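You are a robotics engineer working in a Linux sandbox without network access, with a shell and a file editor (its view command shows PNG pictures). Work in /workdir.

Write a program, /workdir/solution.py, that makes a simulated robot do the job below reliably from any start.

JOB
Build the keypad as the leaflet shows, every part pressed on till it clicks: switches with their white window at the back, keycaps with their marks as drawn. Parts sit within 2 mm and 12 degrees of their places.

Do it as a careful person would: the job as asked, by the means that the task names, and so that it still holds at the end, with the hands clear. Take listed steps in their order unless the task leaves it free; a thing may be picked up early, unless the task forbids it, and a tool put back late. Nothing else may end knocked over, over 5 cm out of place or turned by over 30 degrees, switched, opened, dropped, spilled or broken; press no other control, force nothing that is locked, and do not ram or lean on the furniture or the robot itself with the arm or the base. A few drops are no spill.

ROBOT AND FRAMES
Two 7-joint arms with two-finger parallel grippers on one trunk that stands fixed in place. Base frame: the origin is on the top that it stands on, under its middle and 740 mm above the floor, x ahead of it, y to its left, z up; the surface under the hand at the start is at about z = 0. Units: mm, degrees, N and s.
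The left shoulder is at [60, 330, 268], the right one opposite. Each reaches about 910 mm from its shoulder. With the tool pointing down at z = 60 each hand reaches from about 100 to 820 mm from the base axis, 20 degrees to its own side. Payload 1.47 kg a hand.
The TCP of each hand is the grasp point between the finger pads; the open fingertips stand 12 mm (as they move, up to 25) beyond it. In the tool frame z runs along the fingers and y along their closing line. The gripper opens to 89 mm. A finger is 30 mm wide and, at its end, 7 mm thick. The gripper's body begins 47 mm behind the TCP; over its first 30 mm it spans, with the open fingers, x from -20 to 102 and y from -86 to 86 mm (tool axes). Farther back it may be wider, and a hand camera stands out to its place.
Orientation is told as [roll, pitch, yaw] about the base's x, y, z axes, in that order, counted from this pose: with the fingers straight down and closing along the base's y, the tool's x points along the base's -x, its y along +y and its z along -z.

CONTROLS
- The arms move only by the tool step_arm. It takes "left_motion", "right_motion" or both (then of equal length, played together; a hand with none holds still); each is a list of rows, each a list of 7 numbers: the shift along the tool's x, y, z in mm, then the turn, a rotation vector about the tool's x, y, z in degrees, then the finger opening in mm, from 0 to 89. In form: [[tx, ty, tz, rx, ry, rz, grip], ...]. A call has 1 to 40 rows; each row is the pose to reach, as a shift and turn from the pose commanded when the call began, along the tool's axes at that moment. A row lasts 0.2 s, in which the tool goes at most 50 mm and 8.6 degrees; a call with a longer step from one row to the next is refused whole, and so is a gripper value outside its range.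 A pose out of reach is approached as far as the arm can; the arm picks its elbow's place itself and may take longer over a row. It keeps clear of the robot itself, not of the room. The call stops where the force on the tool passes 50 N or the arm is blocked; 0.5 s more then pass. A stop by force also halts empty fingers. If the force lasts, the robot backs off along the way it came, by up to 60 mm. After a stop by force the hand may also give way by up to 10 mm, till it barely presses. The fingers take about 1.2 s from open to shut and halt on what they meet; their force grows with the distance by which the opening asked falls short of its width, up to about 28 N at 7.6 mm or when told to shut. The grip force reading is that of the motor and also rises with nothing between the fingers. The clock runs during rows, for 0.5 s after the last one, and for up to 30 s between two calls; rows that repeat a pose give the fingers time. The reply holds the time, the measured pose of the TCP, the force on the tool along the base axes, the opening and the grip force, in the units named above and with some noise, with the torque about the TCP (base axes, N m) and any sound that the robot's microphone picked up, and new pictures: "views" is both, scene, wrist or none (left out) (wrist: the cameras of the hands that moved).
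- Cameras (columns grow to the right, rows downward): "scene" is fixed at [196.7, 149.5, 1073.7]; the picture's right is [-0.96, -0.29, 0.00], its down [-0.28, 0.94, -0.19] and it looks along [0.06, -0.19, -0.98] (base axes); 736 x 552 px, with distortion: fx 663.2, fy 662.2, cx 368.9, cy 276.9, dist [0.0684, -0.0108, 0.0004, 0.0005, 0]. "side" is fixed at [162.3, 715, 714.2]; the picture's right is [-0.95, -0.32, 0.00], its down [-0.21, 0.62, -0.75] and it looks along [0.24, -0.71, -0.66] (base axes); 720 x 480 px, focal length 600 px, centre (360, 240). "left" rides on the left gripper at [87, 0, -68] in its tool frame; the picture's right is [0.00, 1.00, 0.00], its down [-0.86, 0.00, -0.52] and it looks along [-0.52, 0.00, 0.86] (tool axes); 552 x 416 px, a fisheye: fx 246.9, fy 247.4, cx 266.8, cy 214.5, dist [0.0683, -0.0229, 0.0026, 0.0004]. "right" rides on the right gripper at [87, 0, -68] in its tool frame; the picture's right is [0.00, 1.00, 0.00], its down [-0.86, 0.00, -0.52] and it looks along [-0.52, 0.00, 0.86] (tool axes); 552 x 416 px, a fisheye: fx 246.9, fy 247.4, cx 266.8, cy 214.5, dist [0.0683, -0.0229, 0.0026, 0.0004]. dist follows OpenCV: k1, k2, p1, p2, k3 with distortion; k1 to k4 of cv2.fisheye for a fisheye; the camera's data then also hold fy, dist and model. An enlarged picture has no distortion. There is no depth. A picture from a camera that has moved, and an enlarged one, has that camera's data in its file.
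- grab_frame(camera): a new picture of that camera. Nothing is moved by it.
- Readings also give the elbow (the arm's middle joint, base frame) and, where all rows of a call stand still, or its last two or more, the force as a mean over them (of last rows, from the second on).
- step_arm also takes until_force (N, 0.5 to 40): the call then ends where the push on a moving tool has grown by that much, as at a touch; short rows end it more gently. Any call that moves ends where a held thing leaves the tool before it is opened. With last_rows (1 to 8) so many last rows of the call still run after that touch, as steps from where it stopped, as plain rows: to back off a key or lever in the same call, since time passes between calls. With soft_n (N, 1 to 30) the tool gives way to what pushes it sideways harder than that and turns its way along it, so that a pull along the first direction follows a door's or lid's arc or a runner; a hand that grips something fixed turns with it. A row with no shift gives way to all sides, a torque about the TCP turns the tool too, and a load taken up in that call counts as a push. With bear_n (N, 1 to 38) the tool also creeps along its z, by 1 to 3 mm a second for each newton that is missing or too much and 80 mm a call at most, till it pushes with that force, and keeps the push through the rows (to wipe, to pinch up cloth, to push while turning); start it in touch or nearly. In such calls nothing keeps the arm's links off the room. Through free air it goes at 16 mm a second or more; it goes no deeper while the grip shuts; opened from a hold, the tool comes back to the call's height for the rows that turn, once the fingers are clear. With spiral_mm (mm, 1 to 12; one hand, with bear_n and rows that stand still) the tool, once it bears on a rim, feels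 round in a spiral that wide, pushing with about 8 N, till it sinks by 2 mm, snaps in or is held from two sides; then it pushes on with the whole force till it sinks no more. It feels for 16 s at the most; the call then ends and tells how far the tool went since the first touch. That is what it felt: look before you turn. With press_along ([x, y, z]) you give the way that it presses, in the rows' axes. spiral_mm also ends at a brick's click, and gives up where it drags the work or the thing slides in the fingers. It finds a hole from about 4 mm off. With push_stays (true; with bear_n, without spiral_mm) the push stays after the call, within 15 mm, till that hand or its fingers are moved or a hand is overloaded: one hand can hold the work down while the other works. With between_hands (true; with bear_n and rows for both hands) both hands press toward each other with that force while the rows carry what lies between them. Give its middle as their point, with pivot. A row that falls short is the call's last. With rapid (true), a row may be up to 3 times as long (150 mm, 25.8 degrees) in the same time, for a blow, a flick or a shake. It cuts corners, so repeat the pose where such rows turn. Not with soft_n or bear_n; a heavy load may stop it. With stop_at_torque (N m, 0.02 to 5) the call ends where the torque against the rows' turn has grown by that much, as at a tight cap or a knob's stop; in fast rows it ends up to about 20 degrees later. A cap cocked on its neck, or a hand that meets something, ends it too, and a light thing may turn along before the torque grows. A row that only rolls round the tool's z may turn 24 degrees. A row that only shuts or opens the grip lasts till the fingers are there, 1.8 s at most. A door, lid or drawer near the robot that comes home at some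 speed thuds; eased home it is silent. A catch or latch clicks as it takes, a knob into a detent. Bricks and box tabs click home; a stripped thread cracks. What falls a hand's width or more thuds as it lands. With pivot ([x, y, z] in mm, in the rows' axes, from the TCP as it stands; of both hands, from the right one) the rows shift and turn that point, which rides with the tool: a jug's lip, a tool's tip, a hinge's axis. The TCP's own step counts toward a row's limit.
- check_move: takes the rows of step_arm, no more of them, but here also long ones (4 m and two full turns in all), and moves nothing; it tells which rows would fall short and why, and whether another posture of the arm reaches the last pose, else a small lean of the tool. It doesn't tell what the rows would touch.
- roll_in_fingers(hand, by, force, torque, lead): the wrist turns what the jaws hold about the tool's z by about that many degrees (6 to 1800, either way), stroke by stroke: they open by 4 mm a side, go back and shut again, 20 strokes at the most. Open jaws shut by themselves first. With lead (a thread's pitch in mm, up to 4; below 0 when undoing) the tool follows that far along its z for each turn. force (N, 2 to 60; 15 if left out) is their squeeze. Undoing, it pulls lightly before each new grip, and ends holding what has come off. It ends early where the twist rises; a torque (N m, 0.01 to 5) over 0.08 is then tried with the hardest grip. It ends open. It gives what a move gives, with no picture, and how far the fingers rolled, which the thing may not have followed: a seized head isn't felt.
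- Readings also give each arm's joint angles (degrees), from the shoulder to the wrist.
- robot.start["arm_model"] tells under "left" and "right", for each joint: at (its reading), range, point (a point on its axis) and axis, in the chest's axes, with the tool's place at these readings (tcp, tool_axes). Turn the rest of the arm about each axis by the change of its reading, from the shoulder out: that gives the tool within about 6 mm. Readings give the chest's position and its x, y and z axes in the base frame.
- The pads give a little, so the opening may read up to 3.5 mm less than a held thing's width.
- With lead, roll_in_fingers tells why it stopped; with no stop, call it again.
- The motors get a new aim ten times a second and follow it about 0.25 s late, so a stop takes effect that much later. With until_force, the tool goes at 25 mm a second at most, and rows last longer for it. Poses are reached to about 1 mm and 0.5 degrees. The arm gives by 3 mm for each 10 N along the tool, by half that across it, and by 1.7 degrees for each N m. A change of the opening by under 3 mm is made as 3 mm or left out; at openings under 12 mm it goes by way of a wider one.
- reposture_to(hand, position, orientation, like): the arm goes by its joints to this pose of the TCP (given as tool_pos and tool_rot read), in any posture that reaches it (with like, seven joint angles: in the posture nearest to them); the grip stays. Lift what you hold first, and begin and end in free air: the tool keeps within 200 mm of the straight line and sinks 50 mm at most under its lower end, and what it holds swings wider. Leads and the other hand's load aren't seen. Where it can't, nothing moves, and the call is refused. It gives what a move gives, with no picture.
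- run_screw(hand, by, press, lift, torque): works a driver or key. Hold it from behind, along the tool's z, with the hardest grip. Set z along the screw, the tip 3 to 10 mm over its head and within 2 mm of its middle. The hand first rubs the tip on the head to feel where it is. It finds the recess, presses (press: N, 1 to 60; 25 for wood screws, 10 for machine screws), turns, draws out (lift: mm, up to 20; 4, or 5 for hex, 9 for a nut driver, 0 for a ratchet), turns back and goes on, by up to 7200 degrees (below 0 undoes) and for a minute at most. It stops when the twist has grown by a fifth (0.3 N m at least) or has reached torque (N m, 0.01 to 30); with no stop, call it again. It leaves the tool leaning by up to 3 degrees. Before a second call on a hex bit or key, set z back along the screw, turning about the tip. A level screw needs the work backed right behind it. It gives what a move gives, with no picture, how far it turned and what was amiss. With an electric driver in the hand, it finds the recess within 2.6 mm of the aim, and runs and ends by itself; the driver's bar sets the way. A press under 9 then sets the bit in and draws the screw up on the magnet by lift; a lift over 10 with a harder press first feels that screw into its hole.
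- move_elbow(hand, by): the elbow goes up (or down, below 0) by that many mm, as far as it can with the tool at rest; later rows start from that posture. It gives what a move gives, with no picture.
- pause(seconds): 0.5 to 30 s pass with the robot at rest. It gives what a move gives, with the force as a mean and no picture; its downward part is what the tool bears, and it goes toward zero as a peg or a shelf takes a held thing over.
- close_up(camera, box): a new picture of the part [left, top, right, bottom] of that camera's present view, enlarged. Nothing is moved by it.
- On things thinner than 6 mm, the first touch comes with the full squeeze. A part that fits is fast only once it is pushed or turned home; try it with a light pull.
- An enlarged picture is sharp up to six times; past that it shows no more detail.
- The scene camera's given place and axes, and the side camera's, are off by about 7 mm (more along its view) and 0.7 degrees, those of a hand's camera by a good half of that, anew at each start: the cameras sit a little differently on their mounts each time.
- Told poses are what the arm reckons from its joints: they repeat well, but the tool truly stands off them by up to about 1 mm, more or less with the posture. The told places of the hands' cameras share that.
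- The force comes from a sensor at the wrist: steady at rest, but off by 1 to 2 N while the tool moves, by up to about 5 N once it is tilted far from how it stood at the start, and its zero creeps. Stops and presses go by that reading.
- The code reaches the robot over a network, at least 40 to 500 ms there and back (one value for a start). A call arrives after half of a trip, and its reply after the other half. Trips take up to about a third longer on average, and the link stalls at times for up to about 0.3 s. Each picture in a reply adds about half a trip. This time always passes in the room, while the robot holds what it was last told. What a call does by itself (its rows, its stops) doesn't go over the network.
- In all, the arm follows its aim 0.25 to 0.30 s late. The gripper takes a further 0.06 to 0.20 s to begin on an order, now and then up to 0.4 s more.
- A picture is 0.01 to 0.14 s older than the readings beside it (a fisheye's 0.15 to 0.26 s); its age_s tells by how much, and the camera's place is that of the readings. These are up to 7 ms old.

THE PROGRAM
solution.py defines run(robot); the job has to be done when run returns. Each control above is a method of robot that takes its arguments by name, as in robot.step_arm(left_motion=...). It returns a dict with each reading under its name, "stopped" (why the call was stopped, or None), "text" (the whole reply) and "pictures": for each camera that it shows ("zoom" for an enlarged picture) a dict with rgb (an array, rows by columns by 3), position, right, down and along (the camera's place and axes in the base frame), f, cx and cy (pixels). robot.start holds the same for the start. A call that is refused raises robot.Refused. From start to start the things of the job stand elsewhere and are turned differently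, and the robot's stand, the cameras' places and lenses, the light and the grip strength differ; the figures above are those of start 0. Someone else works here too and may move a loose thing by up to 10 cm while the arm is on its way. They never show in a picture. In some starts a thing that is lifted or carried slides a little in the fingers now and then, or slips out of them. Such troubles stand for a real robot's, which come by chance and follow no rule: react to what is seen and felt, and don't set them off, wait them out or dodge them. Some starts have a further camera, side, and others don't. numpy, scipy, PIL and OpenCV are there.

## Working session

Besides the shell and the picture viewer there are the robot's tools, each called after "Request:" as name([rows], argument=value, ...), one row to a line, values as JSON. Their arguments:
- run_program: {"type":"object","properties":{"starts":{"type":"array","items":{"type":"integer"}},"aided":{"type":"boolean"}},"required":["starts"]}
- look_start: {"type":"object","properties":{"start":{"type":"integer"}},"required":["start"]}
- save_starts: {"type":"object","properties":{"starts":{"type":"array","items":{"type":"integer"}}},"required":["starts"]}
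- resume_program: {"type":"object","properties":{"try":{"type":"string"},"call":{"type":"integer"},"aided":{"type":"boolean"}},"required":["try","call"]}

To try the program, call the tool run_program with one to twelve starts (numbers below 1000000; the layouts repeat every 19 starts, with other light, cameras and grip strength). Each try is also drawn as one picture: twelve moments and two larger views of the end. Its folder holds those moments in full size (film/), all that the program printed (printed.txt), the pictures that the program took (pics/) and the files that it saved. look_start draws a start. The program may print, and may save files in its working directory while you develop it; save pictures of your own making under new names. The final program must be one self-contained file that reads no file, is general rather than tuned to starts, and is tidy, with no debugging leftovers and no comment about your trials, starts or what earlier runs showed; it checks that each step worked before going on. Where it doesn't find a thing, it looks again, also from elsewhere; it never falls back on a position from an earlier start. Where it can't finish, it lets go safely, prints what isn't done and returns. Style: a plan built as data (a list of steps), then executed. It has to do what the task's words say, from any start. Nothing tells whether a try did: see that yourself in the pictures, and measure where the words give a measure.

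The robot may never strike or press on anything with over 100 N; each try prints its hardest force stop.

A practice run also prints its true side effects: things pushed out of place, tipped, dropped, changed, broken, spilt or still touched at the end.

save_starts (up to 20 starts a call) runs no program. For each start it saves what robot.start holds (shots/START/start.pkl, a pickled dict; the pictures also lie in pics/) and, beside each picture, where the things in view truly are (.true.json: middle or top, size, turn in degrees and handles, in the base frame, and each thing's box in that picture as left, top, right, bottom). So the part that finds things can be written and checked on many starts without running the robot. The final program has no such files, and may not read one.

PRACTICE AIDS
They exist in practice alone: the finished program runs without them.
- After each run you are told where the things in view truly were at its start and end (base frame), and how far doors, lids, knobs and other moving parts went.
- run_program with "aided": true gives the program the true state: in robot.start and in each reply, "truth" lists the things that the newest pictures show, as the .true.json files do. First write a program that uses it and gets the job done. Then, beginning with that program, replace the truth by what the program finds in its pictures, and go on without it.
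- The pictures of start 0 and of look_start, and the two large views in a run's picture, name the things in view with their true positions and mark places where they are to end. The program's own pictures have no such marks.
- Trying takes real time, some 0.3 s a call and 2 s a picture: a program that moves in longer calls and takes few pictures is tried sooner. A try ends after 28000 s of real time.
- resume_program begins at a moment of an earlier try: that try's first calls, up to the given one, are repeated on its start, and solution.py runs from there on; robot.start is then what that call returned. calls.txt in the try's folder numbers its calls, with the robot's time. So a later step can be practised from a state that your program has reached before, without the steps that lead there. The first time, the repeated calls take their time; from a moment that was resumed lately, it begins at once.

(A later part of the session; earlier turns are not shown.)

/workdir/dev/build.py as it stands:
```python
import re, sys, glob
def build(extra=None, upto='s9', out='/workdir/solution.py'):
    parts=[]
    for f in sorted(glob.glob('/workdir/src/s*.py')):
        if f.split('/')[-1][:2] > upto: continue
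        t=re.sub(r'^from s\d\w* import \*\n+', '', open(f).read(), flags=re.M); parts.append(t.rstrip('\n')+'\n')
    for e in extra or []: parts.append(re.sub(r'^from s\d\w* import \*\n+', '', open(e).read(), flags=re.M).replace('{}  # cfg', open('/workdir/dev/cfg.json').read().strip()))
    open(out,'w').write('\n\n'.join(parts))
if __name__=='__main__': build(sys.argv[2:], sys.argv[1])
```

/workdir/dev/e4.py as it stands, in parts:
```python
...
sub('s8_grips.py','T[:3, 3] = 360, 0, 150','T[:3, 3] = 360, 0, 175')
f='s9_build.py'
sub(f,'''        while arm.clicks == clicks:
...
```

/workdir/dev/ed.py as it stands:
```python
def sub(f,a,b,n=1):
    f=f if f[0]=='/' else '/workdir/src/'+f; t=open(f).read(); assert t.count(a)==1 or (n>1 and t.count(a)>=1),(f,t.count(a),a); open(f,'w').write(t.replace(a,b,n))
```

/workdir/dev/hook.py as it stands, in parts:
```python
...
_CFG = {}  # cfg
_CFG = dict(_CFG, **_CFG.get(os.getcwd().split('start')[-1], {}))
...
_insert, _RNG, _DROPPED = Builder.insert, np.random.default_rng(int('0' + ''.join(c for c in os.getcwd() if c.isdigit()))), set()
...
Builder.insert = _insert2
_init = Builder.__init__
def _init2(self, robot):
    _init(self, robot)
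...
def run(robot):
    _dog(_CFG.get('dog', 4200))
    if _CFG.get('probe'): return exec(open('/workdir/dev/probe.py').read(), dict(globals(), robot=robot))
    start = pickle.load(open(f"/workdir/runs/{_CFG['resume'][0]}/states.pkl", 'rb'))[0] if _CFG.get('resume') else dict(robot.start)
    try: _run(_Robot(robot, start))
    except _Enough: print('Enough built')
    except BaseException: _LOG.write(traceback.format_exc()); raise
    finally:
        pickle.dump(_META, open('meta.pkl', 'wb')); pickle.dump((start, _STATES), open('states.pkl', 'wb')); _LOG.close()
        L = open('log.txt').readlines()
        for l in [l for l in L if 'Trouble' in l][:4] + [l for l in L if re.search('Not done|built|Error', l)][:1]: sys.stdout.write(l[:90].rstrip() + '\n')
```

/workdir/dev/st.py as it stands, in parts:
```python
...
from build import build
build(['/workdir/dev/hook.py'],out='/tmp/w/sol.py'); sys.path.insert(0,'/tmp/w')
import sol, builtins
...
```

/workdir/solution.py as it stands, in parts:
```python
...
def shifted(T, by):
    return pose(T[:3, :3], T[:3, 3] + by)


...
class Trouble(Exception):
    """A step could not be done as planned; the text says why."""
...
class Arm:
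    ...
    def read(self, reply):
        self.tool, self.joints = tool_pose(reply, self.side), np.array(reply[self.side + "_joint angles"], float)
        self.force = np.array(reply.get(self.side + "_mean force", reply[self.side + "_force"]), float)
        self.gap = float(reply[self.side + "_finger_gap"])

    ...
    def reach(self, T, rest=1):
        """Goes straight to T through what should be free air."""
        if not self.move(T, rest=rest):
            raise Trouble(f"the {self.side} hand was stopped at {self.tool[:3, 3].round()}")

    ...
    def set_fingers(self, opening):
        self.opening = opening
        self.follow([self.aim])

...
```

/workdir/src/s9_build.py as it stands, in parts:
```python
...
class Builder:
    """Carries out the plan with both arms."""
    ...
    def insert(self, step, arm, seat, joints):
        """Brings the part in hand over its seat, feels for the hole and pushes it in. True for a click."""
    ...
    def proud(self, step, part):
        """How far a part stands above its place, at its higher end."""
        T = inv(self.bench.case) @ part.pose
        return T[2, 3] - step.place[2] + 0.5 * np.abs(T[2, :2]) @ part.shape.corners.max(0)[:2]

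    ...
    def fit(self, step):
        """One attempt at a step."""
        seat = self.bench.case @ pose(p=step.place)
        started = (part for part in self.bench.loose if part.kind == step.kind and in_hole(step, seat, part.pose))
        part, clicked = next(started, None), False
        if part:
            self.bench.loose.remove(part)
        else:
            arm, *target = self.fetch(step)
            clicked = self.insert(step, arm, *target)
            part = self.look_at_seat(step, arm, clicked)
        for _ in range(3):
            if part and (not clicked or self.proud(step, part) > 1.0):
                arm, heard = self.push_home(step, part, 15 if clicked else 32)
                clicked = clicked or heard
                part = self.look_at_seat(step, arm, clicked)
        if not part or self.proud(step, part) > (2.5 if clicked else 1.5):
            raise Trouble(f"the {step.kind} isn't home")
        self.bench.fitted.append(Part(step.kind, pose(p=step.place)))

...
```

Request:
run_program(starts=[115,116,118,120,121,123,124], aided=false)

```text
start 115: the program ran to its end; ended at 1340 s after 977 calls; force stops 0; side effects: none; picture: runs/040_start115/film.png
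truly, at the start (base frame, mm): keypad case middle [249.0, -1.0, 26.0], turned -36.0 degrees; key switch middle [248.0, 370.0, 8.0], turned 90.0 degrees; key switch middle [183.0, 228.0, 17.0], turned 0.0 degrees; key switch middle [179.0, 128.0, 17.0], turned -11.0 degrees; key switch middle [343.0, 294.0, 17.0], turned 54.0 degrees; key switch middle [346.0, 218.0, 17.0], turned -91.0 degrees; key switch middle [360.0, 169.0, 17.0], turned -71.0 degrees; red keycap middle [290.0, -195.0, 13.0], turned -90.0 degrees; white keycap middle [209.0, -149.0, 13.0], turned -83.0 degrees; blue keycap middle [290.0, -250.0, 13.0], turned -90.0 degrees; yellow keycap middle [176.0, -226.0, 13.0], turned 24.0 degrees; grey keycap middle [290.0, -140.0, 13.0], turned -90.0 degrees; green keycap middle [230.0, -195.0, 13.0], turned -90.0 degrees; knurled knob middle [410.0, -205.0, 16.0], turned 178.0 degrees; knurled knob middle [373.0, -324.0, 10.0], turned 12.0 degrees; controller module middle [441.0, 272.0, 14.0], turned 39.0 degrees
truly, at the end (base frame, mm): keypad case middle [249.0, -1.0, 26.0], turned -36.0 degrees; key switch middle [214.0, -26.0, 31.0], turned -36.0 degrees; key switch middle [199.0, -15.0, 31.0], turned -36.0 degrees; key switch middle [183.0, -3.0, 31.0], turned -36.0 degrees; key switch middle [224.0, 20.0, 31.0], turned -37.0 degrees; key switch middle [209.0, 31.0, 31.0], turned -36.0 degrees; key switch middle [240.0, 9.0, 31.0], turned -37.0 degrees; red keycap middle [209.0, 31.0, 42.0], turned -36.0 degrees; white keycap middle [224.0, 20.0, 42.0], turned -36.0 degrees; blue keycap middle [240.0, 9.0, 42.0], turned 143.0 degrees; yellow keycap middle [183.0, -3.0, 42.0], turned -36.0 degrees; grey keycap middle [199.0, -15.0, 42.0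], turned -36.0 degrees; green keycap middle [214.0, -26.0, 42.0], turned -36.0 degrees; knurled knob middle [248.0, -42.0, 40.0], turned 80.0 degrees; knurled knob middle [272.0, -60.0, 40.0], turned -59.0 degrees; controller module middle [299.0, -1.0, 39.0], turned -37.0 degrees
209 The keypad is built.

start 116: the program ran to its end; ended at 1352 s after 940 calls; force stops 0; side effects: none; picture: runs/040_start116/film.png
truly, at the start (base frame, mm): keypad case middle [381.0, -35.0, 26.0], turned -96.0 degrees; key switch middle [196.0, 238.0, 8.0], turned -144.0 degrees; key switch middle [188.0, 197.0, 9.0], turned 140.0 degrees; key switch middle [226.0, 167.0, 17.0], turned -74.0 degrees; key switch middle [327.0, 304.0, 17.0], turned -130.0 degrees; key switch middle [355.0, 215.0, 19.0], turned 0.0 degrees; key switch middle [371.0, 116.0, 17.0], turned -111.0 degrees; red keycap middle [340.0, -195.0, 13.0], turned -90.0 degrees; white keycap middle [298.0, -159.0, 13.0], turned 167.0 degrees; blue keycap middle [391.0, -294.0, 13.0], turned -163.0 degrees; yellow keycap middle [303.0, -229.0, 13.0], turned -163.0 degrees; grey keycap middle [373.0, -154.0, 13.0], turned -3.0 degrees; green keycap middle [257.0, -201.0, 13.0], turned -149.0 degrees; knurled knob middle [464.0, 131.0, 16.0], turned 46.0 degrees; knurled knob middle [460.0, -244.0, 16.0], turned -10.0 degrees; controller module middle [404.0, 323.0, 14.0], turned 24.0 degrees
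truly, at the end (base frame, mm): keypad case middle [382.0, -35.0, 26.0], turned -96.0 degrees; key switch middle [342.0, -18.0, 31.0], turned -96.0 degrees; key switch middle [346.0, 20.0, 31.0], turned -95.0 degrees; key switch middle [385.0, -22.0, 31.0], turned -95.0 degrees; key switch middle [344.0, 1.0, 31.0], turned -95.0 degrees; key switch middle [387.0, -3.0, 31.0], turned -96.0 degrees; key switch middle [389.0, 16.0, 31.0], turned -96.0 degrees; red keycap middle [389.0, 16.0, 42.0], turned -96.0 degrees; white keycap middle [387.0, -3.0, 42.0], turned -96.0 degrees; blue keycap middle [385.0, -22.0, 42.0], turned -96.0 degrees; yellow keycap middle [346.0, 20.0, 42.0], turned -96.0 degrees; grey keycap middle [344.0, 1.0, 42.0], turned -96.0 degrees; green keycap middle [342.0, -18.0, 42.0], turned -96.0 degrees; knurled knob middle [342.0, -85.0, 40.0], turned 27.0 degrees; knurled knob middle [345.0, -55.0, 40.0], turned 124.0 degrees; controller module middle [407.0, -79.0, 39.0], turned -96.0 degrees
205 The keypad is built.

start 118: the program ran to its end; ended at 1477 s after 1033 calls; force stops 0; side effects: none; picture: runs/040_start118/film.png
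truly, at the start (base frame, mm): keypad case middle [377.0, 15.0, 26.0], turned -174.0 degrees; key switch middle [231.0, 215.0, 17.0], turned -151.0 degrees; key switch middle [284.0, 166.0, 19.0], turned 0.0 degrees; key switch middle [272.0, 50.0, 17.0], turned 171.0 degrees; key switch middle [397.0, 226.0, 16.0], turned -103.0 degrees; key switch middle [354.0, 166.0, 19.0], turned 0.0 degrees; key switch middle [354.0, 116.0, 19.0], turned 0.0 degrees; red keycap middle [366.0, -248.0, 13.0], turned -26.0 degrees; white keycap middle [260.0, -212.0, 13.0], turned -74.0 degrees; blue keycap middle [419.0, -322.0, 13.0], turned -12.0 degrees; yellow keycap middle [254.0, -409.0, 5.0], turned -24.0 degrees; grey keycap middle [396.0, -167.0, 13.0], turned 176.0 degrees; green keycap middle [250.0, -251.0, 13.0], turned 123.0 degrees; knurled knob middle [335.0, -169.0, 16.0], turned -5.0 degrees; knurled knob middle [459.0, -286.0, 16.0], turned -177.0 degrees; controller module middle [325.0, 307.0, 5.0], turned -3.0 degrees
truly, at the end (base frame, mm): keypad case middle [378.0, 15.0, 26.0], turned -174.0 degrees; key switch middle [429.0, 18.0, 31.0], turned -174.0 degrees; key switch middle [391.0, 14.0, 31.0], turned -174.0 degrees; key switch middle [410.0, 16.0, 31.0], turned -174.0 degrees; key switch middle [387.0, 57.0, 31.0], turned -174.0 degrees; key switch middle [424.0, 61.0, 31.0], turned -174.0 degrees; key switch middle [405.0, 59.0, 31.0], turned -174.0 degrees; red keycap middle [429.0, 18.0, 42.0], turned -174.0 degrees; white keycap middle [410.0, 16.0, 42.0], turned -174.0 degrees; blue keycap middle [391.0, 14.0, 42.0], turned -174.0 degrees; yellow keycap middle [424.0, 61.0, 42.0], turned -174.0 degrees; grey keycap middle [405.0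, 59.0, 42.0], turned -175.0 degrees; green keycap middle [387.0, 57.0, 42.0], turned -174.0 degrees; knurled knob middle [350.0, 47.0, 40.0], turned -13.0 degrees; knurled knob middle [321.0, 44.0, 40.0], turned -157.0 degrees; controller module middle [340.0, -19.0, 39.0], turned -174.0 degrees
211 The keypad is built.

start 120: the program ran to its end; ended at 1615 s after 1125 calls; force stops 0; side effects: none; picture: runs/040_start120/film.png
truly, at the start (base frame, mm): keypad case middle [277.0, -18.0, 26.0], turned 49.0 degrees; key switch middle [180.0, 277.0, 17.0], turned 66.0 degrees; key switch middle [235.0, 215.0, 19.0], turned 0.0 degrees; key switch middle [222.0, 105.0, 17.0], turned -82.0 degrees; key switch middle [305.0, 265.0, 19.0], turned 0.0 degrees; key switch middle [354.0, 217.0, 16.0], turned -146.0 degrees; key switch middle [288.0, 130.0, 17.0], turned 114.0 degrees; red keycap middle [334.0, -163.0, 13.0], turned -120.0 degrees; white keycap middle [230.0, -140.0, 13.0], turned 0.0 degrees; blue keycap middle [384.0, -317.0, 10.0], turned -82.0 degrees; yellow keycap middle [235.0, -285.0, 13.0], turned -34.0 degrees; grey keycap middle [290.0, -140.0, 13.0], turned -90.0 degrees; green keycap middle [230.0, -195.0, 13.0], turned -90.0 degrees; knurled knob middle [442.0, 122.0, 16.0], turned -139.0 degrees; knurled knob middle [301.0, -281.0, 16.0], turned -140.0 degrees; controller module middle [433.0, 341.0, 11.0], turned 116.0 degrees
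truly, at the end (base frame, mm): keypad case middle [277.0, -18.0, 26.0], turned 49.0 degrees; key switch middle [287.0, -70.0, 31.0], turned 48.0 degrees; key switch middle [267.0, -27.0, 31.0], turned 49.0 degrees; key switch middle [242.0, -55.0, 31.0], turned 49.0 degrees; key switch middle [255.0, -41.0, 31.0], turned 49.0 degrees; key switch middle [300.0, -55.0, 31.0], turned 49.0 degrees; key switch middle [275.0, -84.0, 31.0], turned 49.0 degrees; red keycap middle [242.0, -55.0, 42.0], turned 49.0 degrees; white keycap middle [255.0, -41.0, 42.0], turned 49.0 degrees; blue keycap middle [267.0, -27.0, 42.0], turned -131.0 degrees; yellow keycap middle [275.0, -84.0, 42.0], turned 49.0 degrees; grey keycap middle [287.0, -70.0, 42.0], turned 49.0 degrees; green keycap middle [300.0, -55.0, 42.0], turned 49.0 degrees; knurled knob middle [339.0, 0.0, 40.0], turned 16.0 degrees; knurled knob middle [319.0, -23.0, 40.0], turned 177.0 degrees; controller module middle [282.0, 32.0, 39.0], turned 49.0 degrees
157 Trouble: the controller isn't home.
244 The keypad is built.

start 121: the program ran to its end; ended at 1421 s after 1074 calls; force stops 0; side effects: none; picture: runs/040_start121/film.png
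truly, at the start (base frame, mm): keypad case middle [302.0, -26.0, 26.0], turned 17.0 degrees; key switch middle [289.0, 287.0, 8.0], turned 11.0 degrees; key switch middle [287.0, 160.0, 19.0], turned 0.0 degrees; key switch middle [287.0, 110.0, 19.0], turned 0.0 degrees; key switch middle [395.0, 217.0, 17.0], turned 128.0 degrees; key switch middle [357.0, 160.0, 19.0], turned 0.0 degrees; key switch middle [357.0, 110.0, 19.0], turned 0.0 degrees; red keycap middle [388.0, -252.0, 13.0], turned 84.0 degrees; white keycap middle [255.0, -161.0, 13.0], turned 72.0 degrees; blue keycap middle [389.0, -310.0, 13.0], turned -84.0 degrees; yellow keycap middle [295.0, -311.0, 13.0], turned 51.0 degrees; grey keycap middle [396.0, -220.0, 13.0], turned -95.0 degrees; green keycap middle [232.0, -289.0, 13.0], turned 175.0 degrees; knurled knob middle [479.0, -126.0, 16.0], turned 170.0 degrees; knurled knob middle [474.0, -306.0, 16.0], turned 59.0 degrees; controller module middle [404.0, 299.0, 5.0], turned -174.0 degrees
truly, at the end (base frame, mm): keypad case middle [302.0, -26.0, 26.0], turned 17.0 degrees; key switch middle [301.0, -69.0, 31.0], turned 17.0 degrees; key switch middle [271.0, -34.0, 31.0], turned 17.0 degrees; key switch middle [289.0, -28.0, 31.0], turned 17.0 degrees; key switch middle [283.0, -75.0, 31.0], turned 17.0 degrees; key switch middle [265.0, -80.0, 31.0], turned 16.0 degrees; key switch middle [252.0, -39.0, 31.0], turned 17.0 degrees; red keycap middle [252.0, -39.0, 42.0], turned 17.0 degrees; white keycap middle [271.0, -34.0, 42.0], turned 17.0 degrees; blue keycap middle [289.0, -28.0, 42.0], turned -163.0 degrees; yellow keycap middle [265.0, -80.0, 42.0], turned 17.0 degrees; grey keycap middle [283.0, -75.0, 42.0], turned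 17.0 degrees; green keycap middle [301.0, -69.0, 42.0], turned 17.0 degrees; knurled knob middle [335.0, -52.0, 40.0], turned 148.0 degrees; knurled knob middle [363.0, -43.0, 40.0], turned -142.0 degrees; controller module middle [332.0, 14.0, 39.0], turned 17.0 degrees
137 Trouble: the controller slipped out of the left hand.
226 The keypad is built.

start 123: the program ran to its end; ended at 1415 s after 926 calls; force stops 0; side effects: none; picture: runs/040_start123/film.png
truly, at the start (base frame, mm): keypad case middle [339.0, 5.0, 26.0], turned 20.0 degrees; key switch middle [234.0, 278.0, 17.0], turned 22.0 degrees; key switch middle [285.0, 215.0, 19.0], turned 0.0 degrees; key switch middle [187.0, 160.0, 9.0], turned 77.0 degrees; key switch middle [366.0, 313.0, 17.0], turned 49.0 degrees; key switch middle [355.0, 215.0, 19.0], turned 0.0 degrees; key switch middle [320.0, 116.0, 17.0], turned -16.0 degrees; red keycap middle [353.0, -174.0, 13.0], turned -81.0 degrees; white keycap middle [226.0, -113.0, 13.0], turned -109.0 degrees; blue keycap middle [376.0, -293.0, 13.0], turned 2.0 degrees; yellow keycap middle [266.0, -317.0, 10.0], turned 62.0 degrees; grey keycap middle [340.0, -140.0, 13.0], turned -90.0 degrees; green keycap middle [259.0, -253.0, 13.0], turned -85.0 degrees; knurled knob middle [471.0, 1.0, 16.0], turned 16.0 degrees; knurled knob middle [375.0, -213.0, 16.0], turned 66.0 degrees; controller module middle [312.0, 300.0, 14.0], turned -176.0 degrees
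truly, at the end (base frame, mm): keypad case middle [339.0, 5.0, 26.0], turned 20.0 degrees; key switch middle [341.0, -38.0, 31.0], turned 19.0 degrees; key switch middle [305.0, -50.0, 31.0], turned 20.0 degrees; key switch middle [323.0, -44.0, 31.0], turned 19.0 degrees; key switch middle [291.0, -10.0, 31.0], turned 19.0 degrees; key switch middle [309.0, -3.0, 31.0], turned 19.0 degrees; key switch middle [327.0, 3.0, 31.0], turned 20.0 degrees; red keycap middle [291.0, -10.0, 42.0], turned 21.0 degrees; white keycap middle [309.0, -3.0, 42.0], turned 20.0 degrees; blue keycap middle [327.0, 3.0, 42.0], turned 20.0 degrees; yellow keycap middle [305.0, -50.0, 42.0], turned 20.0 degrees; grey keycap middle [323.0, -44.0, 42.0], turned 20.0 degrees; green keycap middle [341.0, -38.0, 42.0], turned 20.0 degrees; knurled knob middle [373.0, -19.0, 40.0], turned -153.0 degrees; knurled knob middle [402.0, -8.0, 40.0], turned 130.0 degrees; controller module middle [368.0, 47.0, 39.0], turned 20.0 degrees
201 The keypad is built.

start 124: the program ran to its end; ended at 1966 s after 1114 calls; force stops 0; side effects: none; picture: runs/040_start124/film.png
truly, at the start (base frame, mm): keypad case middle [359.0, -42.0, 26.0], turned -90.0 degrees; key switch middle [282.0, 213.0, 19.0], turned 0.0 degrees; key switch middle [283.0, 163.0, 19.0], turned 0.0 degrees; key switch middle [283.0, 113.0, 19.0], turned 0.0 degrees; key switch middle [460.0, 256.0, 17.0], turned -161.0 degrees; key switch middle [393.0, 147.0, 17.0], turned 128.0 degrees; key switch middle [442.0, 56.0, 17.0], turned -9.0 degrees; red keycap middle [307.0, -220.0, 13.0], turned 135.0 degrees; white keycap middle [252.0, -94.0, 13.0], turned -174.0 degrees; blue keycap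 middle [363.0, -294.0, 13.0], turned -161.0 degrees; yellow keycap middle [289.0, -296.0, 13.0], turned 174.0 degrees; grey keycap middle [360.0, -174.0, 13.0], turned -80.0 degrees; green keycap middle [245.0, -249.0, 13.0], turned 36.0 degrees; knurled knob middle [384.0, 101.0, 16.0], turned 134.0 degrees; knurled knob middle [495.0, -348.0, 16.0], turned -21.0 degrees; controller module middle [376.0, 276.0, 14.0], turned 52.0 degrees
truly, at the end (base frame, mm): keypad case middle [359.0, -41.0, 26.0], turned -91.0 degrees; key switch middle [318.0, -9.0, 31.0], turned -91.0 degrees; key switch middle [361.0, -10.0, 31.0], turned -90.0 degrees; key switch middle [318.0, 10.0, 31.0], turned -91.0 degrees; key switch middle [361.0, -29.0, 31.0], turned -91.0 degrees; key switch middle [318.0, -28.0, 31.0], turned -91.0 degrees; key switch middle [361.0, 10.0, 31.0], turned -91.0 degrees; red keycap middle [361.0, 10.0, 42.0], turned -91.0 degrees; white keycap middle [361.0, -10.0, 42.0], turned -91.0 degrees; blue keycap middle [361.0, -29.0, 42.0], turned 89.0 degrees; yellow keycap middle [318.0, 10.0, 42.0], turned -91.0 degrees; grey keycap middle [318.0, -9.0, 42.0], turned -90.0 degrees; green keycap middle [318.0, -28.0, 42.0], turned -91.0 degrees; knurled knob middle [325.0, -65.0, 40.0], turned 58.0 degrees; knurled knob middle [324.0, -95.0, 40.0], turned -79.0 degrees; controller module middle [389.0, -82.0, 39.0], turned -90.0 degrees
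134 Trouble: the display isn't home.
235 The keypad is built.
```

```bash
cd /workdir; W=170 dev/lg 040_start120 'step|pick|peck|height|seated|pressed|Trouble|inspect|held|REPLY' 138 180; echo;  W=170 dev/lg 040_start124 'step|pick|peck|height|seated|pressed|Trouble|inspect|held|REPLY|comb' 108 165; for r in runs/040_*; do awk '/==== step display/{f=1} /==== step controller/{f=0} f' $r/log.txt | grep seated | tail -1; done
```

```text
140 inspect 3 [415.73 40.48 15.8] controller 0.83 0.23 [416.39 41.39 15.76] 0.44 45.24
140 STATE 17 pick_one call 643 t [939.9]
140 pick right controller [416.75 41.74 14.01] 0.44 5.22 17.8 [0. 0. -2.43] [0. 0. -1.]
143 held 17.9 [-0.27 0.09 -0.29] [0.34 -0.06 -0.15] 0.7 [0.7, 0.69, 0.58]
145 held 17.9 [-0.37 0.01 0.4] [0.23 -0.32 0.11] 0.74 [0.74, 0.74, 0.74]
146 peck [0. 0.] [0. 0.4] [2.04 -0.17 0.02 0.02 1.63 0.21] 4.37 [-1.98 0.56 -17.02] 0
147 held 17.9 [-0.31 -0.02 -0.02] [0.2 0.35 0.23] 0.75 [0.75, 0.74, 0.74]
148 peck [-0.27 0.48] [-0.79 0.05] [-0.26 -0.11 -0. -0.01 0.06 -0.2] 3.66 [-1.84 0.07 -16.75] 0
149 held 17.9 [-0.33 -0. 0.37] [0.08 -0.26 0.13] 0.75 [0.75, 0.75, 0.75]
150 peck [0.28 -0.48] [-0.2 -0.63] [1.26 -0.93 -0.01 -0.06 0.74 -0.09] 3.87 [-1.91 0.48 -17.49] 0
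151 held 17.9 [-0.24 0.05 -0.04] [0.11 -0.1 0.29] 0.74 [0.74, 0.74, 0.73]
152 peck [0.34 1.05] [0.24 1.66] [1.61 0.79 0.02 -0.18 0.58 0.18] 3.49 [-1.85 0.43 -17.06] 0
153 held 17.9 [-0.2 -0.01 0.01] [0.13 0.69 0.07] 0.74 [0.74, 0.74, 0.74]
154 peck [-1.1 0.] [-0.68 0.3] [-0.71 0.11 0.02 -0.47 -0.39 0.03] 3.19 [-3.27 -0.34 -17.06] 0
155 held 17.9 [-0.1 -0.01 0.04] [0.09 0.01 -0.24] 0.75 [0.75, 0.74, 0.74]
155 height 3.16 [-0.82 0.14] 0
157 seated [0.16 0.24 4.26 0.21 0.94 0.43] 0.8
157 Trouble: the controller isn't home.
170 inspect 3 [282. 37.5 33.42] controller 0.85 0.21 [281.96 33.03 45.5] 0.66 49.9
170 ==== step controller (40.0, 30.0, 10.6)
170 STATE 20 pick_one call 776 t [1128.1]
170 pick right controller [282.29 33.39 43.74] 0.66 5.35 17.8 [0. 0. -2.43] [0. 0. -1.]
173 held 17.9 [-0.46 0.02 0.47] [0.03 0.29 0.47] 0.71 [0.7, 0.7, 0.71]
175 held 17.9 [-0.08 -0.05 0.1] [-0.04 -0.15 0.11] 0.74 [0.73, 0.73, 0.73]
176 peck [0. 0.] [0.13 -0.01] [0.08 -0.09 -0.01 0.15 0.93 -0.03] 4.47 [-2.47 0.04 -17.4] 0
177 held 17.9 [0.04 -0.02 -0.05] [0.05 0.15 0.16] 0.75 [0.74, 0.75, 0.74]
178 peck [-0.27 0.48] [-0.26 0.03] [0.05 0.06 0.01 -0.22 -0.45 0.18] -0.25 [-2.95 1.4 -15.4] 1
178 height -0.25 [0.05 0.06] 1
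180 seated [0.27 0.07 0.14 -0.81 -0.37 0.54] 0.82
180 ==== step red cap (-51.05, 2.0, 7.0)
180 STATE 22 pick_one call 823 t [1209.2]
180 pick right red cap [333.62 -163. 12.99] 0.51 2.68 17.36 [0. 0. 2.07] [0. 0. -1.]

108 seated [-0.17 0.04 0.99 0.24 -0.67 0.06] 0.79
108 pressed False 2.6 [-2.44 -2.44 16.84]
110 seated [0. 0.11 0.28 0. -0.01 -0.06] 0.84
110 ==== step switch (-12.95, -40.9, 0.0)
110 STATE 11 pick_one call 465 t [844.9]
110 pick right switch [392.98 146.45 17.29] 0.05 7.42 14.55 [8.17 0. 4.29] [0.26 0. -0.97]
113 held 14.4 [-0.04 -0.13 0.18] [1.1 -0.77 -0.68] 0.82 [0.82, 0.76, 0.79]
115 held 14.4 [-0.02 -0. 0.06] [0.19 -0.45 -0.19] 0.82 [0.82, 0.81, 0.65]
116 peck [0. 0.] [0.1 0.92] [0.15 0.02 -0.04 0.03 0.02 -0.06] 3.05 [-0.22 0.25 -0.67] 0
116 pressed True 1.9 [-1.41 -2.04 11.4]
116 height 0.05 [-0.05 0.12] 1
118 seated [-0.05 -0.04 0.36 0.2 -0.08 -0.58] 0.83
118 ==== step display (-32.0, 44.0, 11.0)
118 STATE 13 pick_one call 512 t [919.2]
118 pick right display [327.27 85.15 15.54] 10.0 1.8 42.63 [4.3 12.25 -6.03] [0.06 0.16 -0.98]
123 inspect 3 [479.21 -25.71 14.49] display 0.9 0.31 [476.72 -27.78 12.41] 30.48 -43.8
123 STATE 14 pick_one call 546 t [978.7]
123 pick right display [477.25 -27.23 11.12] 30.48 6.61 39.9 [0. 13.5 -4.59] [0. 0. -1.]
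126 held 40.2 [0.94 -0.08 -0.83] [-0.71 0.22 0.98] 0.77 [0.77, 0.64, 0.56]
128 held 40.2 [0.14 0.01 -0.2] [0.02 1.01 -0.03] 0.81 [0.81, 0.81, 0.53]
129 peck [0. 0.] [0.17 -0.56] [-0.15 0.43 0.1 -0.21 0.4 -0.23] 4.54 [0.99 -1.8 -12.19] 0
130 held 40.2 [0.13 0.02 -0.17] [-0.14 0.25 -0.05] 0.82 [0.82, 0.8, 0.7]
131 peck [-0.27 0.48] [0.03 0.29] [0.11 -1. 0.31 -0.13 1.18 -0.11] -0.11 [0.83 -2.94 -15.37] 0
132 held 39.4 [-0.2 0.01 -1.98] [-3.23 1.98 -0.43] 0.5 [0.46, 0.49, 0.39]
132 height 1.87 [-0.65 -1.83] 0
134 seated [0. -0.11 -0.46 3.29 0.02 0.15] 0.29
134 Trouble: the display isn't home.
147 inspect 3 [390. -12. 34.63] display 0.89 0.29 [389.54 -14.09 34.73] 30.36 -91.32
147 ==== step display (-32.0, 44.0, 11.0)
147 STATE 17 pick_one call 650 t [1160.7]
147 pick left display [390.3 -14.11 33.44] 30.36 33.4 39.9 [-0. -13.64 9.45] [-0. -0.87 -0.5]
150 held 40.2 [-0.05 -0.04 0.17] [-0.48 -0.07 0.4] 0.8 [0.8, 0.79, 0.8]
153 inspect 3 [478.87 -25.76 14.43] display 0.87 0.29 [481.36 -27.59 12.45] 30.99 47.38
153 STATE 18 pick_one call 703 t [1252.9]
153 pick right display [480.79 -27.06 11.16] 30.99 7.2 39.9 [0. 13.5 -4.59] [0. 0. -1.]
156 held 40.2 [-0.48 0.01 0.] [-0.73 -0.27 0.4] 0.84 [0.84, 0.84, 0.84]
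158 held 40.2 [-0.08 -0. -0.06] [-0.29 -0.22 -0.27] 0.84 [0.84, 0.84, 0.81]
159 peck [0. 0.] [-0.22 0.05] [-0.31 -0.15 -0.02 0.32 0.11 0.09] -0.07 [1.16 0.89 -7.87] 1
159 height -0.07 [-0.31 -0.15] 1
161 seated [-0.19 0.03 0.07 -1.63 0.02 0.22] 0.91
161 ==== step controller (40.0, 30.0, 10.6)
161 STATE 20 pick_one call 738 t [1319.5]
161 pick right controller [376.64 275.39 14.04] 0.36 4.64 17.8 [0. 0. -2.43] [0. 0. -1.]
164 held 17.9 [-0.32 -0.05 0.23] [-0.2 0.1 0.17] 0.7 [0.69, 0.69, 0.69]
127 seated [-0.23 -0.08 -0.18 -1.04 -0.02  0.4 ] 0.89
131 seated [ 0.02  0.14  0.09 -2.09 -0.07  0.39] 0.91
133 seated [-0.17  0.23 -0.25 -2.61  0.02  0.35] 0.92
134 seated [-0.22  0.03  0.3  -1.66 -0.    0.04] 0.91
134 seated [ 0.29 -0.07 -0.03 -2.03  0.06  0.48] 0.92
124 seated [ 0.08  0.02  0.19 -2.97  0.01 -0.02] 0.91
161 seated [-0.19  0.03  0.07 -1.63  0.02  0.22] 0.91
```

```bash
cd /workdir; cat > /tmp/e.py <<'E'
import sys; sys.path.insert(0,'/workdir/dev')
from ed import sub
sub('s9_build.py','''        if not part or self.proud(step, part) > (2.5 if clicked else 1.5):
''','''        if not part or self.proud(step, part) > 1.6:
            self.bench.falls.append(seat[:3, 3])
''')
sub('/workdir/dev/hook.py','''_init = Builder.__init__
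''','''_mh = Builder.measure_held
def _mh2(self, arm):
    by, key = sys._getframe(1).f_code.co_name, ('any', len(self.todo))
    if by in ('fetch', 'hand_over') and key not in _DROPPED and _RNG.uniform() < _CFG.get('dropany', 0) * (3 if by == 'hand_over' else 1):
        _DROPPED.add(key)
        if by == 'fetch': arm.reach(shifted(arm.aim, (self.bench.case[:3, 3] - arm.aim[:3, 3]) * (1, 1, 0) * _RNG.uniform(0, .35)))
        kind, arm.held = arm.held.kind, None; arm.set_fingers(arm.gap + 20)
        self.bench.falls.append(arm.tool[:3, 3]); raise Trouble(f'TEST let go of the {kind} in {by} at {arm.tool[:3, 3].round()}')
    return _mh(self, arm)
Builder.measure_held = _mh2
_init = Builder.__init__
''')
E
python /tmp/e.py; echo '{"dropany":0.2,"dog":4800}' > dev/cfg.json; python dev/build.py s9 dev/hook.py; grep -n "^_CFG = " solution.py; python -c "import ast;ast.parse(open('solution.py').read())"
```

```text
2324:_CFG = {"dropany":0.2,"dog":4800}
2325:_CFG = dict(_CFG, **_CFG.get(os.getcwd().split('start')[-1], {}))
```

Request:
run_program(starts=[12,13,14,15,16,18], aided=true)

```text
start 12: the program ran to its end; ended at 1996 s after 1380 calls; force stops 0; side effects: none; picture: runs/041_start12/film.png
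truly, at the start (base frame, mm): keypad case middle [380.0, 27.0, 26.0], turned 99.0 degrees; key switch middle [277.0, 368.0, 8.0], turned -179.0 degrees; key switch middle [285.0, 215.0, 19.0], turned 0.0 degrees; key switch middle [247.0, 140.0, 17.0], turned -56.0 degrees; key switch middle [409.0, 232.0, 17.0], turned 11.0 degrees; key switch middle [355.0, 215.0, 19.0], turned 0.0 degrees; key switch middle [391.0, 168.0, 17.0], turned 87.0 degrees; red keycap middle [340.0, -195.0, 13.0], turned -90.0 degrees; white keycap middle [298.0, -129.0, 13.0], turned 54.0 degrees; blue keycap middle [335.0, -277.0, 13.0], turned -70.0 degrees; yellow keycap middle [196.0, -268.0, 8.0], turned -73.0 degrees; grey keycap middle [340.0, -140.0, 13.0], turned -90.0 degrees; green keycap middle [254.0, -204.0, 13.0], turned 1.0 degrees; knurled knob middle [387.0, -130.0, 16.0], turned -115.0 degrees; knurled knob middle [388.0, -281.0, 16.0], turned -71.0 degrees; controller module middle [326.0, 330.0, 14.0], turned -64.0 degrees
truly, at the end (base frame, mm): keypad case middle [380.0, 27.0, 26.0], turned 98.0 degrees; key switch middle [425.0, 1.0, 31.0], turned 98.0 degrees; key switch middle [423.0, 20.0, 31.0], turned 99.0 degrees; key switch middle [428.0, -18.0, 31.0], turned 98.0 degrees; key switch middle [383.0, -5.0, 31.0], turned 98.0 degrees; key switch middle [386.0, -24.0, 31.0], turned 98.0 degrees; key switch middle [380.0, 14.0, 31.0], turned 99.0 degrees; red keycap middle [386.0, -24.0, 42.0], turned 98.0 degrees; white keycap middle [383.0, -5.0, 42.0], turned 99.0 degrees; blue keycap middle [380.0, 14.0, 42.0], turned -82.0 degrees; yellow keycap middle [428.0, -18.0, 42.0], turned 98.0 degrees; grey keycap middle [425.0, 1.0, 42.0], turned 98.0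 degrees; green keycap middle [423.0, 20.0, 42.0], turned 98.0 degrees; knurled knob middle [410.0, 56.0, 40.0], turned 153.0 degrees; knurled knob middle [406.0, 85.0, 40.0], turned -55.0 degrees; controller module middle [345.0, 62.0, 39.0], turned 99.0 degrees
 86 Trouble: TEST let go of the switch in fetch at [292. 210. 115.].
117 Trouble: TEST let go of the switch in fetch at [291. 333. 114.].
161 Trouble: the right arm finds no clear way to [221. -33.  71.].
200 Trouble: the controller isn't as it was.
306 The keypad is built.

start 13: the program ran to its end; ended at 1802 s after 1267 calls; force stops 0; side effects: none; picture: runs/041_start13/film.png
truly, at the start (base frame, mm): keypad case middle [316.0, -57.0, 26.0], turned -76.0 degrees; key switch middle [284.0, 255.0, 17.0], turned 144.0 degrees; key switch middle [285.0, 165.0, 19.0], turned 0.0 degrees; key switch middle [285.0, 115.0, 19.0], turned 0.0 degrees; key switch middle [462.0, 265.0, 17.0], turned -62.0 degrees; key switch middle [355.0, 165.0, 19.0], turned 0.0 degrees; key switch middle [355.0, 115.0, 19.0], turned 0.0 degrees; red keycap middle [340.0, -245.0, 13.0], turned -90.0 degrees; white keycap middle [250.0, -178.0, 13.0], turned 146.0 degrees; blue keycap middle [336.0, -355.0, 13.0], turned -23.0 degrees; yellow keycap middle [251.0, -337.0, 13.0], turned -85.0 degrees; grey keycap middle [397.0, -195.0, 13.0], turned 73.0 degrees; green keycap middle [202.0, -243.0, 10.0], turned 26.0 degrees; knurled knob middle [450.0, 56.0, 16.0], turned 90.0 degrees; knurled knob middle [500.0, -325.0, 16.0], turned -10.0 degrees; controller module middle [413.0, 285.0, 13.0], turned 78.0 degrees
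truly, at the end (base frame, mm): keypad case middle [317.0, -57.0, 26.0], turned -76.0 degrees; key switch middle [269.0, -36.0, 31.0], turned -76.0 degrees; key switch middle [311.0, -26.0, 31.0], turned -76.0 degrees; key switch middle [315.0, -44.0, 31.0], turned -76.0 degrees; key switch middle [274.0, -55.0, 31.0], turned -76.0 degrees; key switch middle [264.0, -18.0, 31.0], turned -76.0 degrees; key switch middle [306.0, -7.0, 31.0], turned -75.0 degrees; red keycap middle [306.0, -7.0, 42.0], turned -76.0 degrees; white keycap middle [311.0, -26.0, 42.0], turned -76.0 degrees; blue keycap middle [315.0, -44.0, 42.0], turned -76.0 degrees; yellow keycap middle [264.0, -18.0, 42.0], turned -75.0 degrees; grey keycap middle [269.0, -36.0, 42.0], turned -76.0 degrees; green keycap middle [274.0, -55.0, 42.0], turned -76.0 degrees; knurled knob middle [290.0, -89.0, 40.0], turned 69.0 degrees; knurled knob middle [297.0, -118.0, 40.0], turned -8.0 degrees; controller module middle [356.0, -90.0, 39.0], turned -75.0 degrees
 70 Trouble: TEST let go of the switch in fetch at [440. 216. 115.].
129 Trouble: TEST let go of the switch in fetch at [382. 135. 115.].
195 Trouble: the blue cap slipped out of the right hand.
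211 Trouble: TEST let go of the blue cap in hand_over at [378.  -9. 182.].
282 The keypad is built.

start 14: the program ran to its end; ended at 2621 s after 1629 calls; force stops 0; side effects: none; picture: runs/041_start14/film.png
truly, at the start (base frame, mm): keypad case middle [385.0, 30.0, 26.0], turned 18.0 degrees; key switch middle [217.0, 273.0, 17.0], turned -155.0 degrees; key switch middle [275.0, 191.0, 19.0], turned 0.0 degrees; key switch middle [223.0, 59.0, 17.0], turned -17.0 degrees; key switch middle [345.0, 242.0, 19.0], turned 0.0 degrees; key switch middle [345.0, 192.0, 19.0], turned 0.0 degrees; key switch middle [346.0, 142.0, 19.0], turned 0.0 degrees; red keycap middle [397.0, -202.0, 13.0], turned -135.0 degrees; white keycap middle [235.0, -92.0, 13.0], turned 96.0 degrees; blue keycap middle [366.0, -283.0, 13.0], turned 152.0 degrees; yellow keycap middle [274.0, -274.0, 13.0], turned -180.0 degrees; grey keycap middle [333.0, -163.0, 13.0], turned -90.0 degrees; green keycap middle [273.0, -219.0, 13.0], turned -90.0 degrees; knurled knob middle [496.0, -84.0, 16.0], turned -69.0 degrees; knurled knob middle [448.0, -301.0, 16.0], turned -15.0 degrees; controller module middle [445.0, 314.0, 12.0], turned 42.0 degrees
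truly, at the end (base frame, mm): keypad case middle [384.0, 31.0, 26.0], turned 17.0 degrees; key switch middle [384.0, -12.0, 31.0], turned 18.0 degrees; key switch middle [371.0, 29.0, 31.0], turned 17.0 degrees; key switch middle [366.0, -18.0, 31.0], turned 17.0 degrees; key switch middle [348.0, -23.0, 31.0], turned 18.0 degrees; key switch middle [353.0, 23.0, 31.0], turned 17.0 degrees; key switch middle [335.0, 18.0, 31.0], turned 17.0 degrees; red keycap middle [335.0, 18.0, 42.0], turned 17.0 degrees; white keycap middle [353.0, 23.0, 42.0], turned 17.0 degrees; blue keycap middle [371.0, 29.0, 42.0], turned 17.0 degrees; yellow keycap middle [348.0, -23.0, 42.0], turned 17.0 degrees; grey keycap middle [366.0, -18.0, 42.0], turned 17.0 degrees; green keycap middle [384.0, -12.0, 42.0], turned 17.0 degrees; knurled knob middle [417.0, 6.0, 40.0], turned 139.0 degrees; knurled knob middle [446.0, 15.0, 40.0], turned 117.0 degrees; controller module middle [414.0, 72.0, 39.0], turned 17.0 degrees
 78 Trouble: TEST let go of the switch in fetch at [274.  50. 115.].
117 Trouble: TEST let go of the switch in fetch at [256. 211. 115.].
145 Trouble: TEST let go of the switch in hand_over at [369. -24. 166.].
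163 Trouble: the fingers met something at the switch.
355 The keypad is built.

start 15: the program ran to its end; ended at 2154 s after 1392 calls; force stops 0; side effects: none; picture: runs/041_start15/film.png
truly, at the start (base frame, mm): keypad case middle [412.0, -132.0, 26.0], turned -81.0 degrees; key switch middle [246.0, 204.0, 17.0], turned -64.0 degrees; key switch middle [285.0, 115.0, 19.0], turned 0.0 degrees; key switch middle [194.0, 54.0, 9.0], turned -19.0 degrees; key switch middle [407.0, 156.0, 17.0], turned 87.0 degrees; key switch middle [355.0, 115.0, 19.0], turned 0.0 degrees; key switch middle [380.0, 23.0, 17.0], turned 99.0 degrees; red keycap middle [340.0, -295.0, 13.0], turned -90.0 degrees; white keycap middle [171.0, -200.0, 5.0], turned -11.0 degrees; blue keycap middle [311.0, -393.0, 13.0], turned 120.0 degrees; yellow keycap middle [252.0, -374.0, 13.0], turned -85.0 degrees; grey keycap middle [340.0, -240.0, 13.0], turned -90.0 degrees; green keycap middle [202.0, -313.0, 10.0], turned 11.0 degrees; knurled knob middle [504.0, 2.0, 16.0], turned -15.0 degrees; knurled knob middle [472.0, -370.0, 16.0], turned -121.0 degrees; controller module middle [466.0, 227.0, 14.0], turned -111.0 degrees
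truly, at the end (base frame, mm): keypad case middle [412.0, -132.0, 26.0], turned -81.0 degrees; key switch middle [363.0, -88.0, 31.0], turned -81.0 degrees; key switch middle [366.0, -107.0, 31.0], turned -81.0 degrees; key switch middle [412.0, -119.0, 31.0], turned -81.0 degrees; key switch middle [406.0, -82.0, 31.0], turned -81.0 degrees; key switch middle [369.0, -126.0, 31.0], turned -81.0 degrees; key switch middle [409.0, -100.0, 31.0], turned -81.0 degrees; red keycap middle [406.0, -82.0, 42.0], turned -81.0 degrees; white keycap middle [409.0, -100.0, 42.0], turned -81.0 degrees; blue keycap middle [412.0, -119.0, 42.0], turned -81.0 degrees; yellow keycap middle [363.0, -88.0, 42.0], turned -80.0 degrees; grey keycap middle [366.0, -107.0, 42.0], turned -81.0 degrees; green keycap middle [369.0, -126.0, 42.0], turned -81.0 degrees; knurled knob middle [382.0, -161.0, 40.0], turned 72.0 degrees; knurled knob middle [386.0, -191.0, 40.0], turned -91.0 degrees; controller module middle [448.0, -168.0, 39.0], turned -81.0 degrees
 96 Trouble: TEST let go of the switch in fetch at [364.  75. 115.].
174 Trouble: TEST let go of the white cap in fetch at [ 217. -191.  115.].
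194 Trouble: the white cap slipped out of the right hand.
227 Trouble: the right arm finds no clear way to [ 202. -378.  111.].
286 The keypad is built.

start 16: the program ran to its end; ended at 3189 s after 2255 calls; force stops 0; side effects: none; picture: runs/041_start16/film.png
truly, at the start (base frame, mm): keypad case middle [374.0, -63.0, 26.0], turned 44.0 degrees; key switch middle [186.0, 243.0, 9.0], turned -11.0 degrees; key switch middle [285.0, 165.0, 19.0], turned 0.0 degrees; key switch middle [244.0, 127.0, 17.0], turned -153.0 degrees; key switch middle [357.0, 276.0, 17.0], turned -5.0 degrees; key switch middle [397.0, 165.0, 16.0], turned 29.0 degrees; key switch middle [385.0, 105.0, 17.0], turned -89.0 degrees; red keycap middle [340.0, -245.0, 13.0], turned -90.0 degrees; white keycap middle [239.0, -183.0, 13.0], turned 101.0 degrees; blue keycap middle [335.0, -322.0, 13.0], turned -60.0 degrees; yellow keycap middle [189.0, -300.0, 5.0], turned 32.0 degrees; grey keycap middle [340.0, -190.0, 13.0], turned -90.0 degrees; green keycap middle [250.0, -267.0, 13.0], turned 95.0 degrees; knurled knob middle [469.0, -199.0, 16.0], turned 7.0 degrees; knurled knob middle [500.0, -309.0, 16.0], turned -23.0 degrees; controller module middle [468.0, 251.0, 14.0], turned -165.0 degrees
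truly, at the end (base frame, mm): keypad case middle [370.0, -94.0, 26.0], turned 45.0 degrees; key switch middle [377.0, -145.0, 31.0], turned 45.0 degrees; key switch middle [360.0, -101.0, 31.0], turned 45.0 degrees; key switch middle [346.0, -115.0, 31.0], turned 45.0 degrees; key switch middle [333.0, -128.0, 31.0], turned 44.0 degrees; key switch middle [390.0, -132.0, 31.0], turned 45.0 degrees; key switch middle [363.0, -159.0, 31.0], turned 45.0 degrees; red keycap middle [333.0, -128.0, 42.0], turned 45.0 degrees; white keycap middle [346.0, -115.0, 42.0], turned 45.0 degrees; blue keycap middle [360.0, -101.0, 42.0], turned 45.0 degrees; yellow keycap middle [363.0, -159.0, 42.0], turned 44.0 degrees; grey keycap middle [377.0, -145.0, 42.0], turned 45.0 degrees; green keycap middle [390.0, -132.0, 42.0], turned 45.0 degrees; knurled knob middle [411.0, -101.0, 40.0], turned 153.0 degrees; knurled knob middle [433.0, -80.0, 40.0], turned 80.0 degrees; controller module middle [378.0, -44.0, 39.0], turned 44.0 degrees
 94 Trouble: TEST let go of the switch in fetch at [390.  94. 115.].
125 Trouble: TEST let go of the switch in fetch at [359.   0. 203.].
148 Trouble: the switch slipped out of the left hand.
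167 Trouble: the switch slipped out of the left hand.
478 The keypad is built.

start 18: the program ran to its end; ended at 2256 s after 1605 calls; force stops 0; side effects: none; picture: runs/041_start18/film.png
truly, at the start (base frame, mm): keypad case middle [305.0, 94.0, 26.0], turned 176.0 degrees; key switch middle [250.0, 393.0, 17.0], turned -94.0 degrees; key switch middle [285.0, 316.0, 19.0], turned 0.0 degrees; key switch middle [250.0, 190.0, 17.0], turned 69.0 degrees; key switch middle [388.0, 376.0, 16.0], turned -49.0 degrees; key switch middle [404.0, 326.0, 17.0], turned -57.0 degrees; key switch middle [408.0, 225.0, 17.0], turned 132.0 degrees; red keycap middle [358.0, -79.0, 13.0], turned 61.0 degrees; white keycap middle [247.0, 1.0, 13.0], turned 110.0 degrees; blue keycap middle [358.0, -215.0, 11.0], turned 46.0 degrees; yellow keycap middle [283.0, -187.0, 13.0], turned 29.0 degrees; grey keycap middle [320.0, -60.0, 13.0], turned 149.0 degrees; green keycap middle [166.0, -125.0, 5.0], turned -134.0 degrees; knurled knob middle [472.0, 210.0, 16.0], turned 153.0 degrees; knurled knob middle [502.0, -116.0, 16.0], turned -130.0 degrees; controller module middle [490.0, 412.0, 14.0], turned -125.0 degrees
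truly, at the end (base frame, mm): keypad case middle [305.0, 94.0, 26.0], turned 177.0 degrees; key switch middle [318.0, 91.0, 31.0], turned 178.0 degrees; key switch middle [337.0, 90.0, 31.0], turned 177.0 degrees; key switch middle [356.0, 89.0, 31.0], turned 177.0 degrees; key switch middle [320.0, 134.0, 31.0], turned 177.0 degrees; key switch middle [339.0, 133.0, 31.0], turned 176.0 degrees; key switch middle [358.0, 132.0, 31.0], turned 177.0 degrees; red keycap middle [356.0, 89.0, 42.0], turned 177.0 degrees; white keycap middle [337.0, 90.0, 42.0], turned 176.0 degrees; blue keycap middle [318.0, 91.0, 42.0], turned 177.0 degrees; yellow keycap middle [358.0, 132.0, 42.0], turned 177.0 degrees; grey keycap middle [339.0, 133.0, 42.0], turned 177.0 degrees; green keycap middle [320.0, 134.0, 42.0], turned 176.0 degrees; knurled knob middle [253.0, 131.0, 40.0], turned -136.0 degrees; knurled knob middle [283.0, 129.0, 40.0], turned -133.0 degrees; controller module middle [263.0, 66.0, 39.0], turned 177.0 degrees
 70 Trouble: TEST let go of the switch in fetch at [384. 196. 115.].
101 Trouble: TEST let go of the switch in fetch at [377. 258. 114.].
140 Trouble: TEST let go of the switch in fetch at [401.  -4. 115.].
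168 Trouble: TEST let go of the switch in hand_over at [353. -27. 167.].
336 The keypad is built.
```

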